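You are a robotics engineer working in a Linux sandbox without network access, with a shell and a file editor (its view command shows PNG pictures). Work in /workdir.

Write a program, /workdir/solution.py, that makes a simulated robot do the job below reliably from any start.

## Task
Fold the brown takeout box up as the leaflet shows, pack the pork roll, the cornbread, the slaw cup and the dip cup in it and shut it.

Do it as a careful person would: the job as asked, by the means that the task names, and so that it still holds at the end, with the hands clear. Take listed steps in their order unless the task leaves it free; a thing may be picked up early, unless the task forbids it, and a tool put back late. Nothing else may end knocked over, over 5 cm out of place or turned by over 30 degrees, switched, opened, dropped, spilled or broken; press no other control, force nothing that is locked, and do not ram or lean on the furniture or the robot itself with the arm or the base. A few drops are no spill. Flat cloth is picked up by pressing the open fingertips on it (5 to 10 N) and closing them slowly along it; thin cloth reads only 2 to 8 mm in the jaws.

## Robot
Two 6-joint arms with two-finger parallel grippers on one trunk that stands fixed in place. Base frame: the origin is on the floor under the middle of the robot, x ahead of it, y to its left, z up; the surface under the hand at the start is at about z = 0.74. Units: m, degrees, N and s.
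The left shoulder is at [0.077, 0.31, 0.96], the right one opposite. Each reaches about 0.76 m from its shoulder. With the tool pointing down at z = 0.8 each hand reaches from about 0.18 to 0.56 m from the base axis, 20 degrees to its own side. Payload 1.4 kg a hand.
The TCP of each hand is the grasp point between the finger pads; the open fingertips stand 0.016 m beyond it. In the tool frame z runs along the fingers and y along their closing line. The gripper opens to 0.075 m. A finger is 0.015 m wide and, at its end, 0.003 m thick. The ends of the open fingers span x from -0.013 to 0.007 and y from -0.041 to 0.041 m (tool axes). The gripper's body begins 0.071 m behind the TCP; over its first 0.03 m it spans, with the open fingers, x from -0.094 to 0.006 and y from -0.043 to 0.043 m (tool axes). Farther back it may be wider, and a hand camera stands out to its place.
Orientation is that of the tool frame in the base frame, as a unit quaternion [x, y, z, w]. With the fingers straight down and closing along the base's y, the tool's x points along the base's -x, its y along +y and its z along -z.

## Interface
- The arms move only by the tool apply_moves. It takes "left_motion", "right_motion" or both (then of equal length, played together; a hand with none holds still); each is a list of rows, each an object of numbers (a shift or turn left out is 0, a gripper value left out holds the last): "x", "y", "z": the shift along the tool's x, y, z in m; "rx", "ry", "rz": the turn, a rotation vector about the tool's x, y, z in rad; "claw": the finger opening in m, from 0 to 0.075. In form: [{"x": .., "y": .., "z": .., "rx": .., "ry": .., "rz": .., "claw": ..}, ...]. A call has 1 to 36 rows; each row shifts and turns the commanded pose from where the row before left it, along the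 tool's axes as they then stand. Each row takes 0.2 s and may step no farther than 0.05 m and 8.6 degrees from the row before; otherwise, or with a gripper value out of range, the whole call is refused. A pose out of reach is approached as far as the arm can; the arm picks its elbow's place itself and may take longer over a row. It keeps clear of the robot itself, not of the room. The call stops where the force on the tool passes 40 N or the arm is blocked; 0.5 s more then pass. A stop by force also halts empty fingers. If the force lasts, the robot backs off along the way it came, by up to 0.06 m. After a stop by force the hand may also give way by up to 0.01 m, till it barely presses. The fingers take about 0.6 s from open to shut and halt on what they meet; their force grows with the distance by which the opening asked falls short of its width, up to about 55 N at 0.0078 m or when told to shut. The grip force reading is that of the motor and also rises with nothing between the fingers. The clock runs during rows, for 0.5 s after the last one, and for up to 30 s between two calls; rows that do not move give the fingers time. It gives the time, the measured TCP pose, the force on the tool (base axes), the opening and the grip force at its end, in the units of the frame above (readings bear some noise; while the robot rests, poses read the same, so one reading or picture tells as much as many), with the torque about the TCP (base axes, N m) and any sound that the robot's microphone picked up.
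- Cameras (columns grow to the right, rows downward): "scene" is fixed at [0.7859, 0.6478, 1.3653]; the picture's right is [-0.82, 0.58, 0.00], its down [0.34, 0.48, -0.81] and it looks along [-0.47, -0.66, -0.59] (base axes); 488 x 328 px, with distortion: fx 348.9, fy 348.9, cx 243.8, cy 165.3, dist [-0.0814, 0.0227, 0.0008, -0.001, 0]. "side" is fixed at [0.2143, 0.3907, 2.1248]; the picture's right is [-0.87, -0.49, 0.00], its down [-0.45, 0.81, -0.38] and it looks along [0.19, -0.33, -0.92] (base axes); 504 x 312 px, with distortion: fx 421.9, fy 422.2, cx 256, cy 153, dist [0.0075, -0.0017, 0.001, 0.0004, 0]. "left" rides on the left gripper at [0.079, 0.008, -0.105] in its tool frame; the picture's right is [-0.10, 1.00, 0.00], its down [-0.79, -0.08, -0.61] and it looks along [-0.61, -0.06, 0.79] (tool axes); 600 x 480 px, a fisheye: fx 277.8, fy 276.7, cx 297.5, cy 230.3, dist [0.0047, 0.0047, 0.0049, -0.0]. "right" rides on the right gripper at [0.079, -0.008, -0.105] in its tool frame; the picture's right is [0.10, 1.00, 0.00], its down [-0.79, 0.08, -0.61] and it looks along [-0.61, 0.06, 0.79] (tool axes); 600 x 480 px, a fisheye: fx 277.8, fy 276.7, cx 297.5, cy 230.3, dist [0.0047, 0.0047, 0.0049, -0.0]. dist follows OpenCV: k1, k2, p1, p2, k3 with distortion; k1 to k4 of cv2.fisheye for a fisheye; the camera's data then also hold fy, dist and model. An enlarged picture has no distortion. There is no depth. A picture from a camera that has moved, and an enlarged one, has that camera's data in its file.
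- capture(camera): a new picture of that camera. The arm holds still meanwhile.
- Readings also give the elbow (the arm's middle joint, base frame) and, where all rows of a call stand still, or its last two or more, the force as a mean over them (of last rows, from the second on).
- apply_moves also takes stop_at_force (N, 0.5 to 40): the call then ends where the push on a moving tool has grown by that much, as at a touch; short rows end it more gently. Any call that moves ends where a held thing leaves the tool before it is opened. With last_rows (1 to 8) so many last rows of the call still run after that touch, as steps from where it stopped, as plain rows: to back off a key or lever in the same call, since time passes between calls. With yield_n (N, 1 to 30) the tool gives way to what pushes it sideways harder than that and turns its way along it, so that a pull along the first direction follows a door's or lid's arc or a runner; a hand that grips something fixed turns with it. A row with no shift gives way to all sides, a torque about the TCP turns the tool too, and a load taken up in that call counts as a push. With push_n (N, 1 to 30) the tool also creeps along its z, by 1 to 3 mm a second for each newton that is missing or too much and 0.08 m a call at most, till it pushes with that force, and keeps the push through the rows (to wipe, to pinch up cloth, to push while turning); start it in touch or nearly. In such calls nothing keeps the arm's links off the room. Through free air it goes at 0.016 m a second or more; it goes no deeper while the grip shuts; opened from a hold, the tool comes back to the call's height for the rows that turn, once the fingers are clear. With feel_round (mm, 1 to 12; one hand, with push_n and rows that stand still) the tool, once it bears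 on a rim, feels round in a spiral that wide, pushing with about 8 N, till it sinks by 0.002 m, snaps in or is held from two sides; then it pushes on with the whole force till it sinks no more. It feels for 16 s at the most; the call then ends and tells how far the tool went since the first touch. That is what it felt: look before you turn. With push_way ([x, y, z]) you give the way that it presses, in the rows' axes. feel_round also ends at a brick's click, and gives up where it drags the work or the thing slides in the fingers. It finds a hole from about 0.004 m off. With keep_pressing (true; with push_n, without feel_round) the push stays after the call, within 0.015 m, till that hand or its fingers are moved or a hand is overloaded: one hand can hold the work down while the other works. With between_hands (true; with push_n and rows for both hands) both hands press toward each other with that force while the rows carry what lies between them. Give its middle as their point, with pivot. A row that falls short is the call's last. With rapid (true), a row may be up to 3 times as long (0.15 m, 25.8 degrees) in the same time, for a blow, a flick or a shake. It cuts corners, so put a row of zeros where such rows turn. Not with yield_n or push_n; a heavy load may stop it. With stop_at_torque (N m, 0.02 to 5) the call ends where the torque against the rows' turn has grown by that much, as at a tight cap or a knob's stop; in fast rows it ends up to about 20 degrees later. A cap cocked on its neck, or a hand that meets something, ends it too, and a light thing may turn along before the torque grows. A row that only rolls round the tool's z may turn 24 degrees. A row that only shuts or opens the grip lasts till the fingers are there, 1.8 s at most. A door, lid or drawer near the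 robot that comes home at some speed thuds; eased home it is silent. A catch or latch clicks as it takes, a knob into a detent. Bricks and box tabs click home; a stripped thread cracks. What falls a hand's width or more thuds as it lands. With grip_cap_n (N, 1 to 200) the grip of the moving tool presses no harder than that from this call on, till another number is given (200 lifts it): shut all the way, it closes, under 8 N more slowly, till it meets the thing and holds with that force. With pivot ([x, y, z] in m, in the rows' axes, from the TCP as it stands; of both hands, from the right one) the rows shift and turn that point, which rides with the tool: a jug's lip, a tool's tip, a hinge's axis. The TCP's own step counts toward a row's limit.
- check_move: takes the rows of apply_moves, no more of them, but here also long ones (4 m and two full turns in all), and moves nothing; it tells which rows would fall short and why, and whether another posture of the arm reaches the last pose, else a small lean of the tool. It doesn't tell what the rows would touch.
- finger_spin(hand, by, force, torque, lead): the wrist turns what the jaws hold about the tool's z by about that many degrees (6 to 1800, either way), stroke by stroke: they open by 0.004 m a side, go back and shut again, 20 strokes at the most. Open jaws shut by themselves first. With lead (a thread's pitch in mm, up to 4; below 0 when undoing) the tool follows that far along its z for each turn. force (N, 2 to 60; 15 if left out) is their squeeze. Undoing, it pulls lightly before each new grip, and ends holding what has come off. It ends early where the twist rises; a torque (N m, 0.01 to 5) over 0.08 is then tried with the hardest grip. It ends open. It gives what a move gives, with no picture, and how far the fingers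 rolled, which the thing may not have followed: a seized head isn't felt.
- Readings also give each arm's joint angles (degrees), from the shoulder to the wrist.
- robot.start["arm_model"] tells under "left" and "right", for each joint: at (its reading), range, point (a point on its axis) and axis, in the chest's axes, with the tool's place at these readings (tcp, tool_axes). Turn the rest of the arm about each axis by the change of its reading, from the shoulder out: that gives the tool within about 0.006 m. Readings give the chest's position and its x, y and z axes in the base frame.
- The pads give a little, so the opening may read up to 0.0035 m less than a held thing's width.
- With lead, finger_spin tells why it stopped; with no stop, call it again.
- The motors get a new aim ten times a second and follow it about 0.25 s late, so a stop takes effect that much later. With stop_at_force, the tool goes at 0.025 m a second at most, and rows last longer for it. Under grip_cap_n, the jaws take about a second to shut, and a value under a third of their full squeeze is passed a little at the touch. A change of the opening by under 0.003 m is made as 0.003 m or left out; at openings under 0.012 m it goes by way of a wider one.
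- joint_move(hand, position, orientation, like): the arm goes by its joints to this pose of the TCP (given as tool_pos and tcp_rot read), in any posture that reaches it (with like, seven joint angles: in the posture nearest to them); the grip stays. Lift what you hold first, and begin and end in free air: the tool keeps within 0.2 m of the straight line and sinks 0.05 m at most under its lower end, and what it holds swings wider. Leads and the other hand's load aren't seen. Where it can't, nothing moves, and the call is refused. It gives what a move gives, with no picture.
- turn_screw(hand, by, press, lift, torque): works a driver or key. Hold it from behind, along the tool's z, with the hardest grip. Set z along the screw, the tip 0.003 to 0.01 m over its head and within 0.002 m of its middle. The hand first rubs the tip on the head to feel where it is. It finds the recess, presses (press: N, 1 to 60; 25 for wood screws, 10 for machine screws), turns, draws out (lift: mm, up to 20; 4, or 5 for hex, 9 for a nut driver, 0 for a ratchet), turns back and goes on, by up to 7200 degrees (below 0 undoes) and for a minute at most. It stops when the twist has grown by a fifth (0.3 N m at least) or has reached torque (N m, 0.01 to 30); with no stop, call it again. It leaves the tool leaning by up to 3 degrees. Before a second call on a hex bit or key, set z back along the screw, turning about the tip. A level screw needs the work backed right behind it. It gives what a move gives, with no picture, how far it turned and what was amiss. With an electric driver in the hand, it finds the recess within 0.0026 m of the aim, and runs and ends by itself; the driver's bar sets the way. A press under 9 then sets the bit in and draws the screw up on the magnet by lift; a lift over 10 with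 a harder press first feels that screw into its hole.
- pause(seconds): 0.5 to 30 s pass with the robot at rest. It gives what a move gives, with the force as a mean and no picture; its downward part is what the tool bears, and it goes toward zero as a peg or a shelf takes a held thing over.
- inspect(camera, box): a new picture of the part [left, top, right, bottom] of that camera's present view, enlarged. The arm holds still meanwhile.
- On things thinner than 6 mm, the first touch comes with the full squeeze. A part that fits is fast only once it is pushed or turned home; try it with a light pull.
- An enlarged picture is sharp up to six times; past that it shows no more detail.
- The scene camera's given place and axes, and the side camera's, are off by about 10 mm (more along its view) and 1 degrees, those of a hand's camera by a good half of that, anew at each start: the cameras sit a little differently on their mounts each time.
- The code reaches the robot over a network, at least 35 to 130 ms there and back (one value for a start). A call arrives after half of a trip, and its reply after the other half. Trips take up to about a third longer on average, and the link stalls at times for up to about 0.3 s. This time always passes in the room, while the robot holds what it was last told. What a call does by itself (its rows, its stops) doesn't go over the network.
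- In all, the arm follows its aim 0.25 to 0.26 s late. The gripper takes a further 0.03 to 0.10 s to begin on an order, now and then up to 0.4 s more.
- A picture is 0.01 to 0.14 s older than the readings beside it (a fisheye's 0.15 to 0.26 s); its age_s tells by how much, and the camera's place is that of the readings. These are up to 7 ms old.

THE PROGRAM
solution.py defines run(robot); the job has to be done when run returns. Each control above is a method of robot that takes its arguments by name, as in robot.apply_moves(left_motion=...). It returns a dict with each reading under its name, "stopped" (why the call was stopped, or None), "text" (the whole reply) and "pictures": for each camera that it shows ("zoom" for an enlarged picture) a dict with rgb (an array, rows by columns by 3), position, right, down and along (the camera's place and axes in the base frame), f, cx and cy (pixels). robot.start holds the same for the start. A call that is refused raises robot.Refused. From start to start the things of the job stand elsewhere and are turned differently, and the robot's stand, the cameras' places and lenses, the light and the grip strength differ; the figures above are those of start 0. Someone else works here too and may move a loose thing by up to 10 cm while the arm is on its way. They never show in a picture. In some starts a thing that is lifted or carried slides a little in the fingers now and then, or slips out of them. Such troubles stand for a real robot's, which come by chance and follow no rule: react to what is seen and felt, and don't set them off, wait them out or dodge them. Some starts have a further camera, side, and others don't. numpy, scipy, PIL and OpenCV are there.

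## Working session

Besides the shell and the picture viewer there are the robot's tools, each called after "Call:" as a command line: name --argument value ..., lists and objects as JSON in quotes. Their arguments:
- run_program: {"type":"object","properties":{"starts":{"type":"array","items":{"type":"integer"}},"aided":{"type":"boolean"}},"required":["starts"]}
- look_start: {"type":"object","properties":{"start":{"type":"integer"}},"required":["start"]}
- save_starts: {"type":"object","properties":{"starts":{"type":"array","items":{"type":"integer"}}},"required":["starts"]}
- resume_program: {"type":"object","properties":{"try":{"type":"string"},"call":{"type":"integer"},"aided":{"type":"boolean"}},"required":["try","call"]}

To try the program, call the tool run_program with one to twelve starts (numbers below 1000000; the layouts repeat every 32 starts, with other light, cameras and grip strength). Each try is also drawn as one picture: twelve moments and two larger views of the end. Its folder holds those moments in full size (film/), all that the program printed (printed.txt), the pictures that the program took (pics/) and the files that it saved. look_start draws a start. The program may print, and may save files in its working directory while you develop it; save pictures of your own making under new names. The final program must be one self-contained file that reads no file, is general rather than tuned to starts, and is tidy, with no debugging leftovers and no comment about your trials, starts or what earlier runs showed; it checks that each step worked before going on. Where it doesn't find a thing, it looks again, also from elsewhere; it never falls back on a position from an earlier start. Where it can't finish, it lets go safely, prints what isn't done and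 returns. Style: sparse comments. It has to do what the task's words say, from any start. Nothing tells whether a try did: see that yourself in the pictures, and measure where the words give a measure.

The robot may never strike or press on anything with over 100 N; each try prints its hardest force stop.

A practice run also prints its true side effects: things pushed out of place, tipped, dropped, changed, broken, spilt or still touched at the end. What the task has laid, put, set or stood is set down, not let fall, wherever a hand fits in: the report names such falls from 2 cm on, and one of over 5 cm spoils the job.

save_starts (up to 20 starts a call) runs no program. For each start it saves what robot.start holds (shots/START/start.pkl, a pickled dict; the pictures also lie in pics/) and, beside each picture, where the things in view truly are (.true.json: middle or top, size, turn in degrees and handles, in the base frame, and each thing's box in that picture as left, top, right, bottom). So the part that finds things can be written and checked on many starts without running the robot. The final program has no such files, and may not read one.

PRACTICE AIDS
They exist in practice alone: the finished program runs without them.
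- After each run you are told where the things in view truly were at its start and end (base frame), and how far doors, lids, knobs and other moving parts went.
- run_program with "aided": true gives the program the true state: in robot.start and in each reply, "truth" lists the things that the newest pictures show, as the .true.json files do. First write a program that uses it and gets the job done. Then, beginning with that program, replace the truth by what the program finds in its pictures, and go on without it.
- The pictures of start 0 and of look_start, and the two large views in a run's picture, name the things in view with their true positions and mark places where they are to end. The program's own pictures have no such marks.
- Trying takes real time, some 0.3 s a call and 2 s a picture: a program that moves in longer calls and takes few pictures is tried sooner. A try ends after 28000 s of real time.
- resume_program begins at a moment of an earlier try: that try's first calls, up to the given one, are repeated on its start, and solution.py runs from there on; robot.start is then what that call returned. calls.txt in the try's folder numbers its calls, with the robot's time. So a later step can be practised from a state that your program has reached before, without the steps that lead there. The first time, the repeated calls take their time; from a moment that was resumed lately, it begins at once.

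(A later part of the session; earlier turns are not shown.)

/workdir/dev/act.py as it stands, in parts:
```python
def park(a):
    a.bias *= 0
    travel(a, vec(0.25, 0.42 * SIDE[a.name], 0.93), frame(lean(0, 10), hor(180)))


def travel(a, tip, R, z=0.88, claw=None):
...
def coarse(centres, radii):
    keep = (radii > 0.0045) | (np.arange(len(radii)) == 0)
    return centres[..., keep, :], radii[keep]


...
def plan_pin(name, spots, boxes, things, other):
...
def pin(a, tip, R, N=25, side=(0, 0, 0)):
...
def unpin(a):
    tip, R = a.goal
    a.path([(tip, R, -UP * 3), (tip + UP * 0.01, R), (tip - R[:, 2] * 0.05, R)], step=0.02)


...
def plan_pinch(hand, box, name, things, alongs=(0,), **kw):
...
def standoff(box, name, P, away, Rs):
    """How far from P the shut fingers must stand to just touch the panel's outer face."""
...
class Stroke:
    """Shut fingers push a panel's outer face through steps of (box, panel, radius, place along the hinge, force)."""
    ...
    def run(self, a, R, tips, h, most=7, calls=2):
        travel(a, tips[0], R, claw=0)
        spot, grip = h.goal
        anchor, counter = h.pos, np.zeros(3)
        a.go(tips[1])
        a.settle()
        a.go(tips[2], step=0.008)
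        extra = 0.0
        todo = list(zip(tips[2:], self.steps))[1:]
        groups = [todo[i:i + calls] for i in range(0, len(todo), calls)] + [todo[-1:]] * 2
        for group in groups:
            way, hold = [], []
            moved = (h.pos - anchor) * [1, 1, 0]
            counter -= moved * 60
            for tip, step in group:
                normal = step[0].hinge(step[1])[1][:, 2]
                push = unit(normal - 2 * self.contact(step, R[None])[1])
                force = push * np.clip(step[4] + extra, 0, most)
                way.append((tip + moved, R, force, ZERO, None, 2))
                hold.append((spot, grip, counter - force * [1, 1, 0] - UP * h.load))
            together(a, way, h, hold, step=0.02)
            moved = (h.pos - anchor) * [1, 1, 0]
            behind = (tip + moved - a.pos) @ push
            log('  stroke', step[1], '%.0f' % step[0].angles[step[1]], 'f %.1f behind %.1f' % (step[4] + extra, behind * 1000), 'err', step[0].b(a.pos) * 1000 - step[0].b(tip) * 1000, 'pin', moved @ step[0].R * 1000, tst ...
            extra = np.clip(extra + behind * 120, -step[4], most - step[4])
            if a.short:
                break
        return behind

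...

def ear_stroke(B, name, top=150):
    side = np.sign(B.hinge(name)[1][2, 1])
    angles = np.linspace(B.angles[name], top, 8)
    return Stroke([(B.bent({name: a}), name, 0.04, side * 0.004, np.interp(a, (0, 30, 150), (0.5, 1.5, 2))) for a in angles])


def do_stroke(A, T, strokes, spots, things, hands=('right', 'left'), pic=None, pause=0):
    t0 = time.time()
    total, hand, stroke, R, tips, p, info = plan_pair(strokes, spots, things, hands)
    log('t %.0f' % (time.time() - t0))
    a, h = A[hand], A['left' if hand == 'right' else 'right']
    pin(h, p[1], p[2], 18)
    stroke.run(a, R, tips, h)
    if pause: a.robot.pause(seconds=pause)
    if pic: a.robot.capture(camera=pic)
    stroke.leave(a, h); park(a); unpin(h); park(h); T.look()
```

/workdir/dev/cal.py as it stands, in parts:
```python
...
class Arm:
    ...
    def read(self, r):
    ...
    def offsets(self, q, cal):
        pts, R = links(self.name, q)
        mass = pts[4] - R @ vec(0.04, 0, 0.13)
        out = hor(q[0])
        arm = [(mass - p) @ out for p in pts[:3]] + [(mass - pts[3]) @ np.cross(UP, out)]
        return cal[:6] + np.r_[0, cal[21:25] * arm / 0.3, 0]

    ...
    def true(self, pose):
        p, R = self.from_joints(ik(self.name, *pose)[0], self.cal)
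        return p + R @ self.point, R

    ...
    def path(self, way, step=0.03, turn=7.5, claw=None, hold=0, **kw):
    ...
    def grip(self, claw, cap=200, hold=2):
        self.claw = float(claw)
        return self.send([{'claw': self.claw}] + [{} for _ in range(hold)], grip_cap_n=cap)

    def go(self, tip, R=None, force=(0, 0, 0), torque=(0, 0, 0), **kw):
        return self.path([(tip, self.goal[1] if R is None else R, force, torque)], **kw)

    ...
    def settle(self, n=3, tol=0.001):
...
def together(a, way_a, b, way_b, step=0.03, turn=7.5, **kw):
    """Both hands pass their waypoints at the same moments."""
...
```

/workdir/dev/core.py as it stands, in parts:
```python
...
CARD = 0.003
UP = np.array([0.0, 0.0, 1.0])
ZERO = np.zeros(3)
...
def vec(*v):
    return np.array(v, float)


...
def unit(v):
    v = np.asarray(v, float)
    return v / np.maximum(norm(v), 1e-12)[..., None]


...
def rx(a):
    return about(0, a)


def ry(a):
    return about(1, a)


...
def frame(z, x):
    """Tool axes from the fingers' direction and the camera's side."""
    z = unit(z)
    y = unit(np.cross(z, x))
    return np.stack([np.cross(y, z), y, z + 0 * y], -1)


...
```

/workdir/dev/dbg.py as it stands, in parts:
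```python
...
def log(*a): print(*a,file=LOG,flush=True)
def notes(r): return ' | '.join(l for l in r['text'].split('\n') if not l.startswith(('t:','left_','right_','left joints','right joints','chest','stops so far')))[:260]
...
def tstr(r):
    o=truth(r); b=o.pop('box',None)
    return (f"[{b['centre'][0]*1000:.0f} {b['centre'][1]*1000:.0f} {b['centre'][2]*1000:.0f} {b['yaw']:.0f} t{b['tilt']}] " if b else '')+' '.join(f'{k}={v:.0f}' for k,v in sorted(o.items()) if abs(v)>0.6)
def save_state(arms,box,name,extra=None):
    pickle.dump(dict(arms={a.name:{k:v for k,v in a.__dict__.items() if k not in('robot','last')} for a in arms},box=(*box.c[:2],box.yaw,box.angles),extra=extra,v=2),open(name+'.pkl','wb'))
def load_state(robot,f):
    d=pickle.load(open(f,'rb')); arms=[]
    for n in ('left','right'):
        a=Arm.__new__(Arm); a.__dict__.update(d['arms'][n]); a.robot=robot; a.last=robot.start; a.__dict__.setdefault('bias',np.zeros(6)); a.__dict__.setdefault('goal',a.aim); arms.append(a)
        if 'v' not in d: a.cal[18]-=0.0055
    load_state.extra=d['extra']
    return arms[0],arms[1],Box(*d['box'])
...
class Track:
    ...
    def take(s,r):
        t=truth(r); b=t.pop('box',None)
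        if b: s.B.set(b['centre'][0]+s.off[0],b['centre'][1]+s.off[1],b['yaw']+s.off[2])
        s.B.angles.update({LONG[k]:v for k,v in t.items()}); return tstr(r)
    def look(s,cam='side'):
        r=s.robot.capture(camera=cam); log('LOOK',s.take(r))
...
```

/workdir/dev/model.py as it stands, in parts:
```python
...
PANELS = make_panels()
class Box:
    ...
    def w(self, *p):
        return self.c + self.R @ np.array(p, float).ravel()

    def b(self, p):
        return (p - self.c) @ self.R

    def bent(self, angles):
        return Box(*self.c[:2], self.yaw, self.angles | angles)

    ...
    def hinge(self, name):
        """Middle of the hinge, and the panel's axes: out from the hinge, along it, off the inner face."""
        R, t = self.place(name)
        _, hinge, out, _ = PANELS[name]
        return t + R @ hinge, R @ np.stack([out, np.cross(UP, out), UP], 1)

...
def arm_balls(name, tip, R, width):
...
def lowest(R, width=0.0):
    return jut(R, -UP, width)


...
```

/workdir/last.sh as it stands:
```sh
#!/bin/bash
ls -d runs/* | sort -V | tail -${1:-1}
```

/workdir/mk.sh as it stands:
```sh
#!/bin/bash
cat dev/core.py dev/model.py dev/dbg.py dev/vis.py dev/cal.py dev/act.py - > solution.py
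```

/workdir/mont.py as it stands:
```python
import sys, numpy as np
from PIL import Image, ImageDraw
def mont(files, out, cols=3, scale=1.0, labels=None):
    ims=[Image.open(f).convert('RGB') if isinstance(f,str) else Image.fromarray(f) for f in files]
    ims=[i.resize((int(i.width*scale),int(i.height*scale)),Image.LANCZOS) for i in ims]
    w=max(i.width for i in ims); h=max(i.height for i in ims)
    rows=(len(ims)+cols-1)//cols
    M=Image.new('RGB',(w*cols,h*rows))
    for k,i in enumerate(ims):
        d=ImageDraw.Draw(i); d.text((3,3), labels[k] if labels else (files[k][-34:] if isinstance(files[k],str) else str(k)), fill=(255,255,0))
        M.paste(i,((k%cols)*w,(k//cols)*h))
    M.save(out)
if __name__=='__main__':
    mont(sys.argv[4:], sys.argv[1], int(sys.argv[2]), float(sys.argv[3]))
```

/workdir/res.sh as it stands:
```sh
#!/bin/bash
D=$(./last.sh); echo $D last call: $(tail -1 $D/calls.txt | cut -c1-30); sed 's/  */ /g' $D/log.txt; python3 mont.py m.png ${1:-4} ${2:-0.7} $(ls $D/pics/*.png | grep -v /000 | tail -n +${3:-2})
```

```bash
cd /workdir; ./res.sh 3 1 | cut -c1-230 | grep -v "145 f.*145 f"
```

```text
runs/039_start17 last call: 229 510.7 s capture
pair 1.01 left near front ear [ 53. 20. 1000. 97. 9.] z [0.11, 0.63, -0.77] x [-0.38, -0.69, -0.62] q [-51. 33. 115. 6. -31. 61.] | pin 0.93 [50. 30. 3.8] [53. 36. 48.] z [-0.04, -0.17, -0.98] x [0.96, 0.28, -0.09] q [ 6. 30. 122.
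t 26
pin force 18.0
 stroke near front ear 41 f 1.5 behind -4.2 err [-0.2 3.7 8.6] pin [ 0.5 -0.8 0. ] [397 -217 741 174 t0] lbe=-1 lfe=-1 ls=81 rbe=-1 rfe=27 rs=87
 stroke near front ear 82 f 1.2 behind 8.8 err [16.2 -7.6 1.8] pin [-0. -0.8 0. ] [397 -217 741 174 t0] lbe=-1 lfe=-1 ls=81 rbe=-1 rfe=32 rs=94
 stroke near front ear 124 f 2.5 behind 3.3 err [ 24.7 -21.6 -2.6] pin [-0.3 -0.9 0. ] [397 -218 741 174 t0] lbe=-1 lfe=-1 ls=81 rbe=-1 rfe=27 rs=94
 stroke near front ear 145 f 2.9 behind -13.7 err [ 26. -13.7 -0.5] pin [-0.9 -0.5 0. ] [397 -218 741 174 t0] lbe=-1 ls=81 rbe=-1 rfe=14 rs=96
 stroke near front ear 145 f 1.3 behind -11.0 err [ 23. -13.9 -1.3] pin [-0.7 0.2 0. ] [397 -218 741 174 t0] lbe=-1 ls=81 rbe=-1 rfe=14 rs=98
 stroke near front ear 145 f 0.0 behind -8.5 err [ 21.2 -14.7 -1.2] pin [-0.5 0.6 0. ] [397 -218 741 174 t0] lbe=-1 ls=81 rbe=-1 rfe=14 rs=98
LOOK [397 -218 741 174 t0] lbe=-1 ls=81 rbe=-1 rfe=14 rs=74
pair 0.95 left far front ear [ 16. 20. 1000. 88. 15.] z [-0.38, 0.52, -0.77] x [0.07, -0.81, -0.58] q [-39. 64. 57. 20. -13. 41.] | pin 0.93 [50. 30. 5.1] [41. 28. 40.] z [-0.25, 0.24, -0.94] x [0.68, -0.65, -0.34] q [ 15. 22. 134
t 24
pin force 18.0
 stroke far front ear 42 f 1.5 behind 2.7 err [ 2.2 -6.6 -16.6] pin [-0.5 -0.6 0. ] [397 -218 741 174 t0] lbe=-1 lfe=28 ls=94 rbe=-1 rfe=14 rs=74
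 stroke far front ear 83 f 2.0 behind 0.8 err [ 4.9 -3.1 -16.1] pin [ 0.3 -1.8 0. ] [397 -218 741 174 t0] lbe=-1 lfe=74 ls=92 rbe=-1 rfe=14 rs=74
NOTE left hand out of reach, approached as far as the arm can: row 1 (row 1: the arm would meet the other arm; short by 0.009 m and 1.0 degrees)
 stroke far front ear 124 f 2.3 behind 31.1 err [ 6.2 -37.2 -15.2] pin [ 0.5 -1.7 0. ] [397 -218 741 174 t0] lbe=-1 lfe=74 ls=92 rbe=-1 rfe=14 rs=74
NOTE stopped in row 4 (right hand): the force on the tool passed its limit at 44 N (the readings are from after the stop); the commanded pose is now the measured one
LOOK [395 -221 742 174 t0] lbe=-1 ls=81 rbe=-1 rfe=14 rs=74
pair 1.01 right near back ear [ 28. 24. 1000. 96. 8.] z [-0.14, -0.31, -0.94] x [0.29, -0.92, 0.26] q [-36. 16. 144. 22. 20. 44.] | pin 0.76 [ 50. -50. 5.1] [16. 24. 44.] z [0.13, 0.32, -0.94] x [-0.77, -0.56, -0.3] q [-56. 67. 51
t 5
pin force 13.0
 stroke near back ear 41 f 1.5 behind -3.9 err [-2.7 -0.9 2.8] pin [0.4 1.3 0. ] [395 -221 741 174 t0] lfe=38 rbe=38 rfe=14 rs=84
 stroke near back ear 82 f 1.2 behind -3.0 err [ 2.7 -1.6 2.2] pin [-0.7 1.8 0. ] [395 -221 741 174 t0] lfe=38 rbe=84 rfe=14 rs=82
 stroke near back ear 124 f 1.1 behind -3.1 err [-0.3 -2. 2.7] pin [-1.7 1.3 0. ] [395 -221 741 174 t0] lfe=38 ls=81 rbe=122 rfe=14 rs=69
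 stroke near back ear 145 f 0.8 behind -1.5 err [-1.4 -3.8 3.2] pin [-1. 0.8 0. ] [395 -221 741 174 t0] lfe=38 ls=81 rbe=141 rfe=14 rs=68
 stroke near back ear 145 f 0.6 behind -0.6 err [-2. -3.8 3.3] pin [-0.9 0. 0. ] [395 -221 741 174 t0] lfe=38 ls=81 rbe=141 rfe=14 rs=68
 stroke near back ear 145 f 0.5 behind -0.7 err [-2. -3.8 3.3] pin [-0.9 0.3 0. ] [395 -221 741 174 t0] lfe=38 ls=81 rbe=141 rfe=14 rs=68
LOOK [395 -221 741 174 t0] lbe=-1 ls=81 rbe=78 rfe=14 rs=64
pair 1.01 right far back ear [ 17. 24. 1000. 95. 8.] z [0.02, -0.34, -0.94] x [-0.13, -0.93, 0.34] q [-21. 56. 72. 58. 19. 81.] | pin 0.76 [ 50. -50. 5.1] [16. 23. 90.] z [-0.21, 0.27, -0.94] x [0.58, -0.74, -0.34] q [-58. 67. 51.
t 8
pin force 13.0
NOTE right right hand out of reach, approached as far as the arm can: row 15 (row 15: joint 4 at its end (1 is at the shoulder); short by 0.011 m and 4.0 degrees)
 stroke far back ear 41 f 1.5 behind 0.2 err [-3.5 -3.4 -8. ] pin [-1.2 -0.5 0. ] [395 -221 741 174 t0] lbe=28 ls=92 rfe=14 rs=64
 stroke far back ear 82 f 1.7 behind -1.6 err [-4.9 -1.6 -6.7] pin [0.2 0.8 0. ] [395 -221 741 174 t0] lbe=81 lfe=38 ls=88 rfe=14 rs=65
 stroke far back ear 124 f 1.7 behind -4.2 err [-4.7 0.3 -4. ] pin [0.8 1.2 0. ] [395 -221 741 174 t0] lbe=127 lfe=38 ls=76 rbe=78 rfe=14 rs=65
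 stroke far back ear 145 f 1.3 behind -4.4 err [-4.9 1.4 0.9] pin [1.3 0.5 0. ] [395 -221 741 174 t0] lbe=143 lfe=38 ls=70 rbe=78 rfe=14 rs=65
 stroke far back ear 145 f 0.8 behind -3.9 err [-4.9 1. 1.1] pin [0.5 0.4 0. ] [395 -221 741 174 t0] lbe=144 lfe=38 ls=70 rbe=78 rfe=14 rs=65
 stroke far back ear 145 f 0.3 behind -1.9 err [-3.3 0.8 0.9] pin [-0. -0.3 0. ] [395 -221 741 174 t0] lbe=143 lfe=38 ls=70 rbe=78 rfe=14 rs=65
LOOK [395 -221 741 174 t0] lbe=80 ls=69 rbe=78 rfe=14 rs=65
```

```bash
cd /workdir
python3 - <<'E'
s=open('dev/act.py').read()
i=s.index('def ear_stroke'); j=s.index('def do_stroke')
s=s[:i]+'''def ear_stroke(B, name, top=150):
    side = np.sign(B.hinge(name)[1][2, 1])
    wall = PANELS[name][0]
    angles = np.linspace(B.angles[name], top, 8)
    rest = B.angles[wall]
    return Stroke([(B.bent({name: a, wall: min(88, rest + np.interp(a, (angles[0], angles[1], 80, 130), (0, 8, 6, -2)))}), name, 0.042, -side * 0.004, np.interp(a, (0, 30, 150), (0.5, 1.2, 1.2))) for a in angles])


'''+s[j:]
s=s.replace("        extra = 0.0\n","        extra, drift = 0.0, np.zeros(3)\n")
s=s.replace("way.append((tip + moved, R, force, ZERO, None, 2))","way.append((tip + moved + drift, R, force, ZERO, None, 2))")
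s=s.replace("            extra = np.clip(extra + behind * 120,","            error = tip + moved - a.pos\n            drift = np.clip(drift + 0.6 * (error - push * behind), -0.015, 0.015)\n            extra = np.clip(extra + behind * 120,")
s=s.replace("+ [todo[-1:]] * 2","+ [todo[-1:]]")
open('dev/act.py','w').write(s)
E
./mk.sh <<'E'
def run(robot):
    L,R,B=load_state(robot,'/workdir/runs/037_start17/s2.pkl'); A={'left':L,'right':R}
    things,off=load_state.extra; T=Track(robot,B,off)
    for name in ('near back ear','far back ear','near front ear','far front ear'):
        spots=[B.w(x,y,CARD) for x in (-0.07,0,0.07) for y in (-0.18,-0.06)]
        do_stroke(A,T,[ear_stroke(B,name,145)],spots,things,hands=('right',))
    robot.capture(camera='scene')
    save_state([L,R],B,'s3',(things,T.off))
E
```

```text
(no output)
```

Call:
resume_program --try "037_start17" --call 132 --aided true

```text
start 17: the program ran to its end; ended at 487 s after 93 calls; force stops 0; side effects: none; picture: runs/040_start17/film.png
truly, at the start (base frame, m): brown takeout box middle [0.412, -0.213, 0.741], turned 175.0 degrees; pork roll middle [0.495, 0.037, 0.759], turned -2.0 degrees; brown takeout box inside top [0.412, -0.215, 0.743], turned 175.0 degrees; cornbread middle [0.349, 0.072, 0.757], turned 54.0 degrees; slaw cup middle [0.577, 0.185, 0.76], turned -172.0 degrees; dip cup middle [0.459, 0.211, 0.756], turned 15.0 degrees; brown takeout box right side middle [0.285, -0.203, 0.741], turned to 0.0 degrees (shut 90.0, open 0.0); brown takeout box right front ear middle [0.294, -0.086, 0.741], turned to -0.0 degrees (shut 90.0, open 0.0); brown takeout box front wall middle [0.422, -0.095, 0.741], turned to -0.0 degrees (shut 90.0, open 0.0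); brown takeout box wall top middle [0.424, -0.066, 0.741], turned to -0.0 degrees (shut 90.0, open 0.0); brown takeout box right back ear middle [0.275, -0.32, 0.741], turned to 0.0 degrees (shut 90.0, open 0.0); brown takeout box inner wall middle [0.426, -0.036, 0.741], turned to -0.0 degrees (shut 90.0, open 0.0); brown takeout box back wall middle [0.403, -0.331, 0.741], turned to -0.0 degrees (shut 90.0, open 0.0); brown takeout box left side middle [0.54, -0.223, 0.741], turned to 0.0 degrees (shut 90.0, open 0.0); brown takeout box left front ear middle [0.549, -0.106, 0.741], turned to -0.0 degrees (shut 90.0, open 0.0); brown takeout box right lid wing middle [0.276, -0.438, 0.741], turned to 0.0 degrees (shut 90.0, open 0.0)
truly, at the end (base frame, m): brown takeout box middle [0.393, -0.218, 0.742], turned 173.0 degrees; pork roll middle [0.495, 0.037, 0.759], turned -2.0 degrees; brown takeout box inside top [0.392, -0.22, 0.743], turned 173.0 degrees; cornbread middle [0.349, 0.072, 0.757], turned 54.0 degrees; slaw cup middle [0.577, 0.185, 0.76], turned -172.0 degrees; dip cup middle [0.459, 0.211, 0.756], turned 15.0 degrees; brown takeout box right lid wing middle [0.247, -0.436, 0.742], turned to 0.0 degrees (shut 90.0, open 0.0); brown takeout box right back ear middle [0.294, -0.3, 0.778], turned to 78.9 degrees (shut 90.0, open 0.0); brown takeout box lid middle [0.364, -0.447, 0.741], turned to 0.2 degrees (shut 90.0, open 0.0); brown takeout box back wall middle [0.378, -0.335, 0.742], turned to -0.2 degrees (shut 90.0, open 0.0); brown takeout box lid flap middle [0.351, -0.555, 0.742], turned to 0.0 degrees (shut 90.0, open 0.0); brown takeout box right side middle [0.28, -0.204, 0.766], turned to 63.9 degrees (shut 90.0, open 0.0); brown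 takeout box left back ear middle [0.464, -0.321, 0.776], turned to 80.4 degrees (shut 90.0, open 0.0); brown takeout box left lid wing middle [0.48, -0.465, 0.742], turned to 0.0 degrees (shut 90.0, open 0.0); brown takeout box right front ear middle [0.318, -0.117, 0.778], turned to 84.3 degrees (shut 90.0, open 0.0); brown takeout box left side middle [0.502, -0.232, 0.767], turned to 70.2 degrees (shut 90.0, open 0.0)
truly, parts that move: brown takeout box right side turns from 90 (shut) to 0 (open) degrees: 0 at the start, 0 to 83.8 on the way, 63.9 at the end; brown takeout box right front ear turns from 90 (shut) to 0 (open) degrees: -0 at the start, -1.1 to 157 on the way, 84.3 at the end; brown takeout box front wall turns from 90 (shut) to 0 (open) degrees: -0 at the start, -1.4 to 2.5 on the way, -0.1 at the end; brown takeout box wall top turns from 90 (shut) to 0 (open) degrees: -0 at the start, -0.4 to 0.4 on the way, -0.2 at the end; brown takeout box right back ear turns from 90 (shut) to 0 (open) degrees: 0 at the start, -1.1 to 148.8 on the way, 78.9 at the end; brown takeout box inner wall turns from 90 (shut) to 0 (open) degrees: -0 at the start, -0 to 0.7 on the way, 0.3 at the end; brown takeout box back wall turns from 90 (shut) to 0 (open) degrees: -0 at the start, -1.1 to 0.3 on the way, -0.2 at the end; brown takeout box left side turns from 90 (shut) to 0 (open) degrees: 0 at the start, 0 to 92 on the way, 70.2 at the end
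```

```bash
cd /workdir; ./res.sh 3 1 | cut -c1-250 | awk '/stroke/{n++; if(n%5==2||n%5==0)print; next}1'
```

```text
runs/040_start17 last call: 225 486.6 s capture
pair 1.03 right near back ear [ 29. 24. 1000. 91. 7.] z [-0.14, -0.31, -0.94] x [0.3, -0.92, 0.26] q [-35. 18. 144. 20. 20. 44.] | pin 0.86 [ 70. -180. 4.1] [ 44. 36. 120.] z [0.04, 0.17, -0.98] x [0.29, -0.95, -0.15] q [-48. 53. 77. 44. -9. 30.]
t 9
pin force 18.0
 stroke near back ear 82 f 1.1 behind 4.0 err [2. 4. 1.7] pin [-0. 0.2 0. ] [400 -217 742 175 t0] lbe=-1 rbe=76 rfe=-1 rs=79
 stroke near back ear 145 f 1.5 behind -1.4 err [ 0.9 0.5 -2.3] pin [-0.9 -0.6 0. ] [400 -217 742 175 t0] lfe=-1 rbe=149 rfe=-1 rs=69
LOOK [400 -216 742 175 t0] lbe=-1 ls=81 rbe=79 rfe=-1 rs=63
pair 1.03 right far back ear [ 17. 24. 1000. 92. 7.] z [0.02, -0.34, -0.94] x [-0.13, -0.93, 0.34] q [-20. 59. 68. 59. 19. 81.] | pin 0.86 [ 70. -180. 4.1] [ 44. 36. 158.] z [0.04, 0.17, -0.98] x [0.27, -0.95, -0.15] q [-48. 53. 77. 44. -9. 30.]
t 7
pin force 18.0
NOTE right right hand out of reach, approached as far as the arm can: row 15 (row 15: joint 4 at its end (1 is at the shoulder); short by 0.007 m and 2.0 degrees)
 stroke far back ear 82 f 0.6 behind 0.3 err [ 0.7 0.2 -5.1] pin [ 0.1 -0.1 0. ] [393 -218 742 173 t0] lbe=88 ls=82 rbe=79 rfe=-1
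 stroke far back ear 145 f 1.4 behind 1.0 err [-0.4 1.4 6.5] pin [0.6 0.1 0. ] [393 -218 742 173 t0] lbe=150 lfe=-1 ls=68 rbe=79 rfe=-1
LOOK [393 -218 742 173 t0] lbe=80 ls=66 rbe=79 rfe=-1 rs=63
pair 1.00 right near front ear [ 35. 15. 1000. 81. 11.] z [-0.33, -0.08, -0.94] x [-0.24, 0.97, -0.0] q [ 58. 25. 130. 13. -15. -41.] | pin 0.82 [ -0. -180. 5.1] [27. 30. 52.] z [0.04, 0.34, -0.94] x [0.4, -0.87, -0.3] q [-40. 61. 62. 48. -18. 32.]
t 12
pin force 18.0
NOTE right right hand out of reach, approached as far as the arm can: row 16 (row 16: the arm would meet the other arm; short by 0.012 m and 3.0 degrees)
NOTE right right hand out of reach, approached as far as the arm can: row 1 (row 1: the arm would meet the other arm; short by 0.018 m and 2.0 degrees)
 stroke near front ear 82 f 1.0 behind 1.2 err [ 2.5 -1.5 -0.3] pin [ 0.1 -0.6 0. ] [393 -218 742 173 t0] fw=-1 iw=1 lbe=80 lfe=-1 ls=66 rbe=79 rfe=76 rs=80
 stroke near front ear 145 f 1.6 behind -1.6 err [ 0.6 0.4 -0.8] pin [-0.5 -0.5 0. ] [393 -218 741 173 t0] lbe=80 lfe=-1 ls=66 rbe=79 rfe=156 rs=69
LOOK [393 -218 742 173 t0] lbe=80 ls=66 rbe=79 rfe=84 rs=64
pair 0.95 right far front ear [ 18. 19. 1000. 82. 18.] z [-0.28, 0.19, -0.94] x [-0.53, 0.78, 0.32] q [ 33. 63. 60. 51. -19. -87.] | pin 0.78 [ 70. -180. 6.] [59. 24. 43.] z [-0.63, 0.14, -0.77] x [0.19, -0.93, -0.32] q [-61. 40. 116. -8. 26. 25.]
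t 8
pin force 14.0
 stroke far front ear 83 f 0.0 behind -1.6 err [ 6.8 -0.3 -6.9] pin [-0.8 -1.1 0. ] [393 -218 742 173 t0] lbe=80 lfe=85 ls=88 rbe=79 rfe=84 rs=64
 stroke far front ear 145 f 0.3 behind 1.1 err [-2.2 -1.9 4.4] pin [-0.7 -0.7 0. ] [393 -218 742 173 t0] lbe=80 lfe=148 ls=70 rbe=79 rfe=84 rs=64
LOOK [393 -218 742 173 t0] lbe=80 ls=70 rbe=79 rfe=84 rs=64
```

```bash
cd /workdir; python3 - <<'E'
import cv2,glob
f=sorted(glob.glob('runs/040_start17/pics/*scene.png'))[-1]; g=sorted(glob.glob('runs/040_start17/pics/*side.png'))[-1]
a=cv2.imread(f); b=cv2.imread(g); print(a.shape,b.shape)
a=cv2.resize(a,None,fx=1.5,fy=1.5); b=cv2.resize(b,(int(b.shape[1]*a.shape[0]/b.shape[0]),a.shape[0]))
cv2.imwrite('m.png',cv2.hconcat([a,b]))
E
```

```text
(328, 488, 3) (312, 504, 3)
```

View /workdir/m.png

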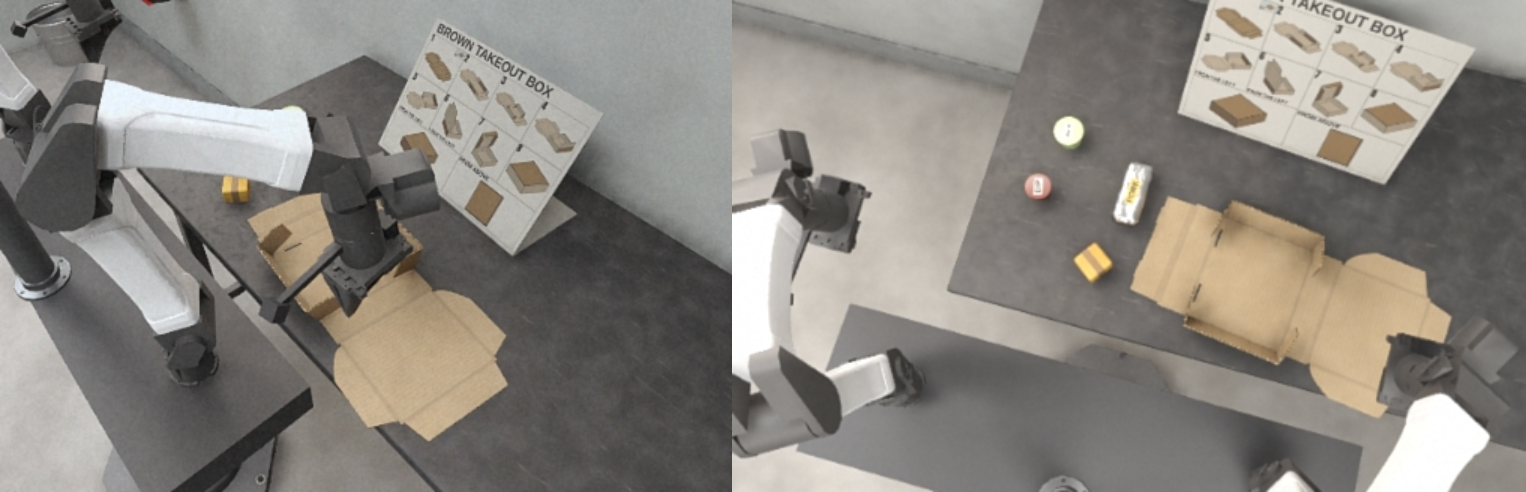

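```bash
cd /workdir
cat lay.py; python3 -c "
import cv2; print(cv2.imread('m2.png').shape)"
```

```text
import json,glob,pickle,numpy as np,cv2
exec(open('dev/core.py').read())
HALF=np.array([(0,-202),(95.9,-202),(99,-145.5),(142.3,-147.7),(152.5,-128),(154.4,88.8),(152.5,128),(142.3,147.7),(97.2,150.7),(124,169),(141.5,200.4),(141.5,293.3),(97.2,310.2),(80,362),(0,362)])/1000
OUT=np.r_[HALF,HALF[-2:0:-1]*[-1,1]]
def things(n):
    o={}
    for f in glob.glob(f'shots/{n}/pics/*.true.json')+glob.glob(f'shots/{n}/*.true.json'):
        d=json.load(open(f)); d=d if isinstance(d,list) else d.get('things',d)
        for t in d: o.setdefault(t['name'],t)
    return o
if __name__=='__main__':
    import sys; sys.path.insert(0,'dev'); import cam
    tiles=[]
    for n in range(31):
        o=things(n); b=o['brown takeout box']; c=np.array(b['centre'][:2]); yaw=b['yaw']%360
        print(n,c,yaw,[(k[:4],(np.round((np.array(o[k]['centre'][:2])-c)@rz(yaw)[:2,:2]*100).astype(int)).tolist()) for k in ('pork roll','cornbread','slaw cup','dip cup') if k in o])
        cm=cam.load(glob.glob(f'shots/{n}/pics/*side.png')[0]); res=0.004
        im=cam.ortho(cm,(0,0),180,(-0.95,0.05),(-0.7,0.7),res,0.74).copy()
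        px=lambda p:(int((0.7-p[1])/res),int((0.95-p[0])/res))
        cv2.polylines(im,[np.array([px(c+rz(yaw)[:2,:2]@p) for p in OUT])],True,(255,255,0),1)
        for s in (1,-1): cv2.circle(im,px((0.06,0.3*s)),4,(255,0,0),-1)
        tiles.append(im)
    from mont import mont
    mont(tiles[:30],'m2.png',6,1.0,[str(i) for i in range(30)])
(1250, 2100, 3)
```

View /workdir/m2.png

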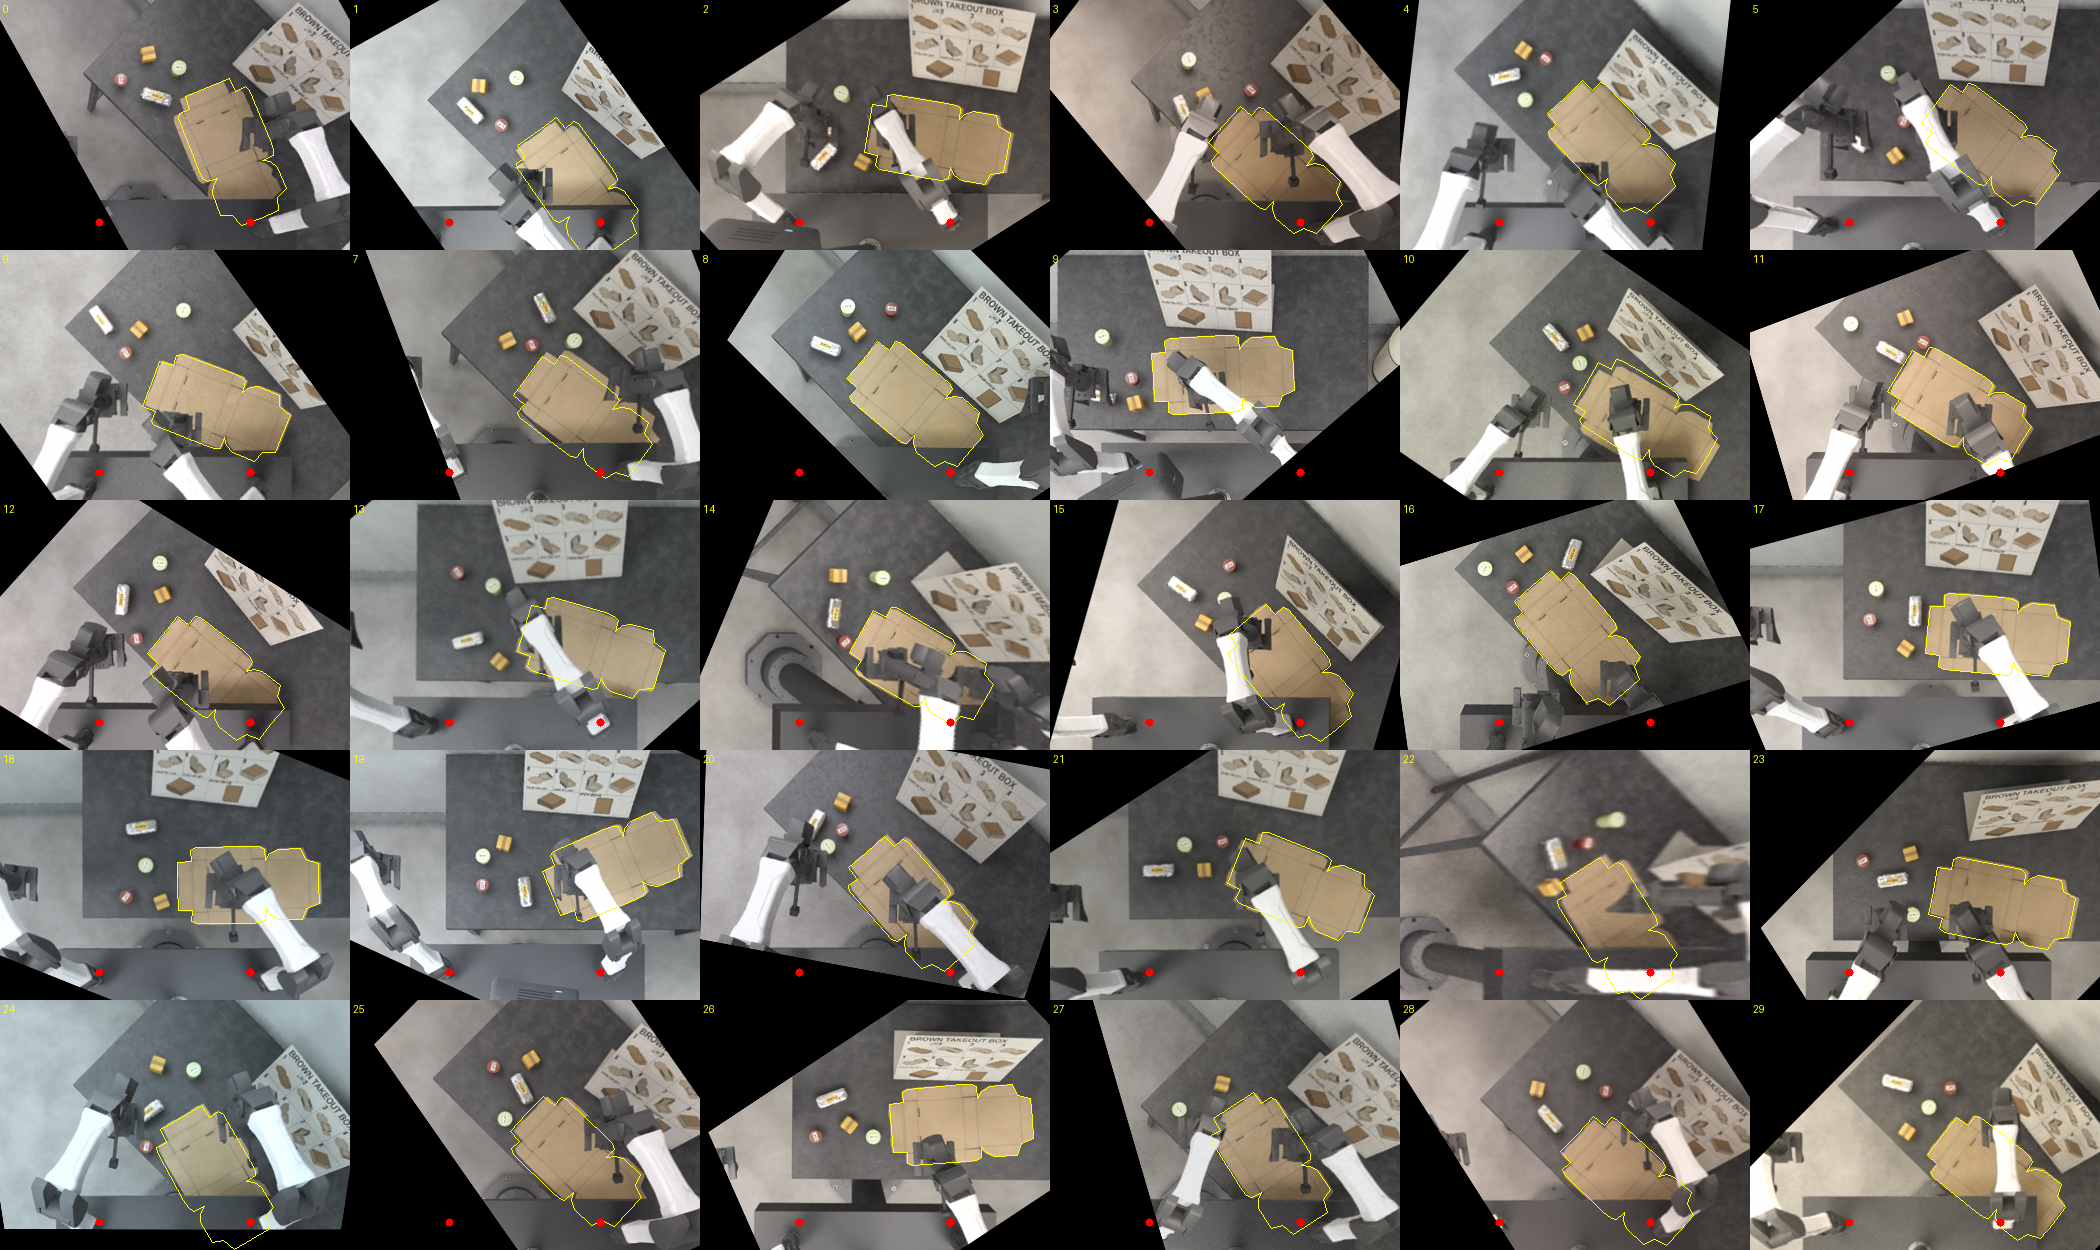

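```bash
cd /workdir; cat > dev/front.py <<'E'


CHAIN = ('front', 'top', 'inner')


class Rollover:
    """One finger carries the front wall up and the inner wall over; the other closes on the wall from outside."""

    def __init__(self, box, along, pitch, flip, under):
        self.box, self.along, self.pitch, self.flip = box, along, pitch, flip
        self.O, self.M = box.bent({'front': 0}).hinge('front')
        now = [box.angles[n] for n in CHAIN]
        self.steps = []
        for state, width, force, roll in ((now, 0, 1, under), ((14, 8, 8), 0, 2, under), ((30, 10, 10), 0, 2.5, under), ((48, 12, 12), 0, 2.5, under / 2), ((62, 16, 14), 0.03, 2.5, 0), ((74, 24, 20), 0.06, 3, 0),
                                          ((80, 34, 28), 0.06, 3.5, 0), ((84, 48, 40), 0.06, 4, 0), ((86, 58, 52), 0.056, 4.5, 0), ((88, 68, 62), 0.044, 5, 0), ((90, 78, 72), 0.030, 5, 0), ((90, 86, 82), 0.018, 4, 0), ((90, 90, 90), 0.008, 3, 0)):
            state = np.maximum(state, now)
            b = box.bent(dict(zip(CHAIN, state)))
            H, N = b.hinge('inner')
            R = self.axes(roll)
            P = H + N @ vec(0.036 if sum(state) < 60 else 0.039, along, 0)
            away = unit(vec(*-N[:2, 2], max(-N[2, 2], 0)))
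            if sum(state) < 170:
                tip = P + away * standoff(b, 'inner', P, away, R[None])[0] + R[:, 1] * np.sign(R[:, 1] @ self.M[:, 0]) * width / 2
            else:
                tip = P + away * CARD / 2 + UP * lowest(R) + self.M[:, 0] * width / 2
            push = unit(N[:, 2] - 2 * away) * force if sum(state) < 150 else -UP * force - self.M[:, 0] * 2
            self.steps.append((tip, R, push, width, b))

    def axes(self, roll):
        return self.M @ ry(-roll) @ rx(self.pitch) @ frame(-UP, vec(0, self.flip, 0))

    def rate(self, hand, things):
        lee, room = 99, 1
        for tip, R, _, width, b in self.steps[::2]:
            a, c, _ = rate(hand, R[None], [(tip, b, CHAIN)], width, things)
            lee, room = min(lee, a[0]), min(room, c[0])
        return lee, room

    def swept(self, hand, n=8):
        parts = [coarse(*arm_balls(hand, tip, R, width)) for tip, R, _, width, _ in self.steps[:n]]
        return np.concatenate([p[0] for p in parts]), np.concatenate([p[1] for p in parts])


def plan_front(B, things, hands=('left', 'right')):
    options = []
    for hand in hands:
        for along in (-0.025, 0, 0.025):
            for flip in (1, -1):
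                for pitch in range(-30, 31, 10):
                    for under in (-20, 0):
                        f = Rollover(B, along, pitch, flip, under)
                        lee, room = f.rate(hand, things)
                        options.append((min(lee / 15, room / 0.01, 1) - abs(pitch) / 200 - under / 200, hand, f, lee, room))
    options.sort(key=lambda o: -o[0])
    best = None
    for score, hand, f, lee, room in options[:8]:
        if best and best[0] > score: break
        p = plan_pin('left' if hand == 'right' else 'right', [B.w(x, y, CARD) for x in (-0.06, 0, 0.06) for y in (0.0, 0.03)], [f.steps[0][4], f.steps[7][4]], things, f.swept(hand, 13))
        log(hand, f.along, f.pitch, f.flip, '%.2f lee %.0f room %.0f pin %.2f' % (score, lee, room * 1000, p[0]), B.b(p[1]) * 1000, np.round(p[3]))
        if best is None or min(score, p[0] + 0.25) > best[0]:
            best = min(score, p[0] + 0.25), hand, f, p
    return best
E
sed -i 's#dev/act.py -#dev/act.py dev/front.py -#' mk.sh
./mk.sh <<'E'
def run(robot):
    L,R,B=load_state(robot,'/workdir/runs/040_start17/s3.pkl'); A={'left':L,'right':R}
    things,off=load_state.extra; T=Track(robot,B,off); B.angles['far front ear']=80
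    start=-2
    for k in range(4):
        p=plan_pinch('right',B,'inner',things,top=36)
        res=p.run(R,start); start+={'high':-0.9,'low':0.9}.get(res,0)
        T.take(R.last); park(R); T.look(); T.look('scene')
        if B.angles['inner']+B.angles['top']>10: break
    save_state([L,R],B,'s4',(things,T.off))
    t0=time.time(); total,hand,f,p=plan_front(B,things); log(time.time()-t0)
    a,h=A[hand],A['left' if hand=='right' else 'right']
    pin(h,p[1],p[2],18); spot,grip=h.goal
    tip,Rr=f.steps[0][:2]; first=tip+f.M[:,0]*0.008
    travel(a,first-Rr[:,2]*0.05,Rr,claw=0); a.go(first); a.settle(); a.go(tip,step=0.008)
    for k,(tip,Rr,push,width,b) in enumerate(f.steps[1:]):
        together(a,[(tip,Rr,push,ZERO,width,2)],h,[(spot,grip,-push*[1,1,0]-UP*h.load)],step=0.02,grip_cap_n=30)
        r=robot.capture(camera='side')
        log([b.angles[n] for n in CHAIN],'err',(a.pos-tip)@B.R*1000,'w %.0f'%(a.width*1000),tstr(r))
    a.grip(0,200); log('w',a.width,notes(a.last)); robot.capture(camera='scene')
    p_,R_=a.true(a.raw); a.path([(p_,R_,ZERO,ZERO,0.03,3),(p_+UP*0.07,R_)]); park(a); unpin(h); park(h); T.look()
    save_state([L,R],B,'s5',(things,T.off))
E
```

```text
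(no output)
```

Call:
resume_program --try "040_start17" --call 225 --aided true

```text
start 17: the program ran to its end; ended at 603 s after 67 calls; force stops 0; side effects: none; picture: runs/041_start17/film.png
truly, at the start (base frame, m): brown takeout box middle [0.412, -0.213, 0.741], turned 175.0 degrees; pork roll middle [0.495, 0.037, 0.759], turned -2.0 degrees; brown takeout box inside top [0.412, -0.215, 0.743], turned 175.0 degrees; cornbread middle [0.349, 0.072, 0.757], turned 54.0 degrees; slaw cup middle [0.577, 0.185, 0.76], turned -172.0 degrees; dip cup middle [0.459, 0.211, 0.756], turned 15.0 degrees; brown takeout box right side middle [0.285, -0.203, 0.741], turned to 0.0 degrees (shut 90.0, open 0.0); brown takeout box right front ear middle [0.294, -0.086, 0.741], turned to -0.0 degrees (shut 90.0, open 0.0); brown takeout box front wall middle [0.422, -0.095, 0.741], turned to -0.0 degrees (shut 90.0, open 0.0); brown takeout box wall top middle [0.424, -0.066, 0.741], turned to -0.0 degrees (shut 90.0, open 0.0); brown takeout box right back ear middle [0.275, -0.32, 0.741], turned to 0.0 degrees (shut 90.0, open 0.0); brown takeout box inner wall middle [0.426, -0.036, 0.741], turned to -0.0 degrees (shut 90.0, open 0.0); brown takeout box back wall middle [0.403, -0.331, 0.741], turned to -0.0 degrees (shut 90.0, open 0.0); brown takeout box left side middle [0.54, -0.223, 0.741], turned to 0.0 degrees (shut 90.0, open 0.0); brown takeout box left front ear middle [0.549, -0.106, 0.741], turned to -0.0 degrees (shut 90.0, open 0.0); brown takeout box right lid wing middle [0.276, -0.438, 0.741], turned to 0.0 degrees (shut 90.0, open 0.0)
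truly, at the end (base frame, m): brown takeout box middle [0.392, -0.222, 0.741], turned 173.0 degrees; pork roll middle [0.495, 0.037, 0.759], turned -2.0 degrees; brown takeout box inside top [0.392, -0.224, 0.743], turned 173.0 degrees; cornbread middle [0.349, 0.072, 0.757], turned 54.0 degrees; slaw cup middle [0.577, 0.185, 0.76], turned -172.0 degrees; dip cup middle [0.459, 0.211, 0.756], turned 15.0 degrees; brown takeout box right lid wing middle [0.247, -0.441, 0.742], turned to 0.0 degrees (shut 90.0, open 0.0); brown takeout box right back ear middle [0.3, -0.305, 0.775], turned to 78.5 degrees (shut 90.0, open 0.0); brown takeout box lid middle [0.364, -0.451, 0.742], turned to -0.1 degrees (shut 90.0, open 0.0); brown takeout box back wall middle [0.378, -0.339, 0.742], turned to 0.0 degrees (shut 90.0, open 0.0); brown takeout box lid flap middle [0.351, -0.559, 0.742], turned to 0.0 degrees (shut 90.0, open 0.0); brown takeout box right side middle [0.284, -0.209, 0.767], turned to 73.6 degrees (shut 90.0, open 0.0); brown takeout box left back ear middle [0.462, -0.324, 0.775], turned to 80.1 degrees (shut 90.0, open 0.0); brown takeout box left lid wing middle [0.481, -0.469, 0.742], turned to 0.0 degrees (shut 90.0, open 0.0); brown takeout box right front ear middle [0.323, -0.122, 0.775], turned to 84.5 degrees (shut 90.0, open 0.0); brown takeout box left side middle [0.501, -0.235, 0.767], turned to 73.2 degrees (shut 90.0, open 0.0)
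truly, parts that move: brown takeout box right side turns from 90 (shut) to 0 (open) degrees: 0 at the start, 0 to 83.8 on the way, 73.6 at the end; brown takeout box right front ear turns from 90 (shut) to 0 (open) degrees: -0 at the start, -1.1 to 157 on the way, 84.5 at the end; brown takeout box front wall turns from 90 (shut) to 0 (open) degrees: -0 at the start, -1.4 to 100.2 on the way, 56.7 at the end; brown takeout box wall top turns from 90 (shut) to 0 (open) degrees: -0 at the start, -0.4 to 49.9 on the way, 26.2 at the end; brown takeout box right back ear turns from 90 (shut) to 0 (open) degrees: 0 at the start, -1.1 to 148.8 on the way, 78.5 at the end; brown takeout box inner wall turns from 90 (shut) to 0 (open) degrees: -0 at the start, -0.7 to 22.1 on the way, 8.9 at the end; brown takeout box back wall turns from 90 (shut) to 0 (open) degrees: -0 at the start, -1.1 to 0.3 on the way, 0 at the end; brown takeout box left side turns from 90 (shut) to 0 (open) degrees: 0 at the start, 0 to 92 on the way, 73.2 at the end
```

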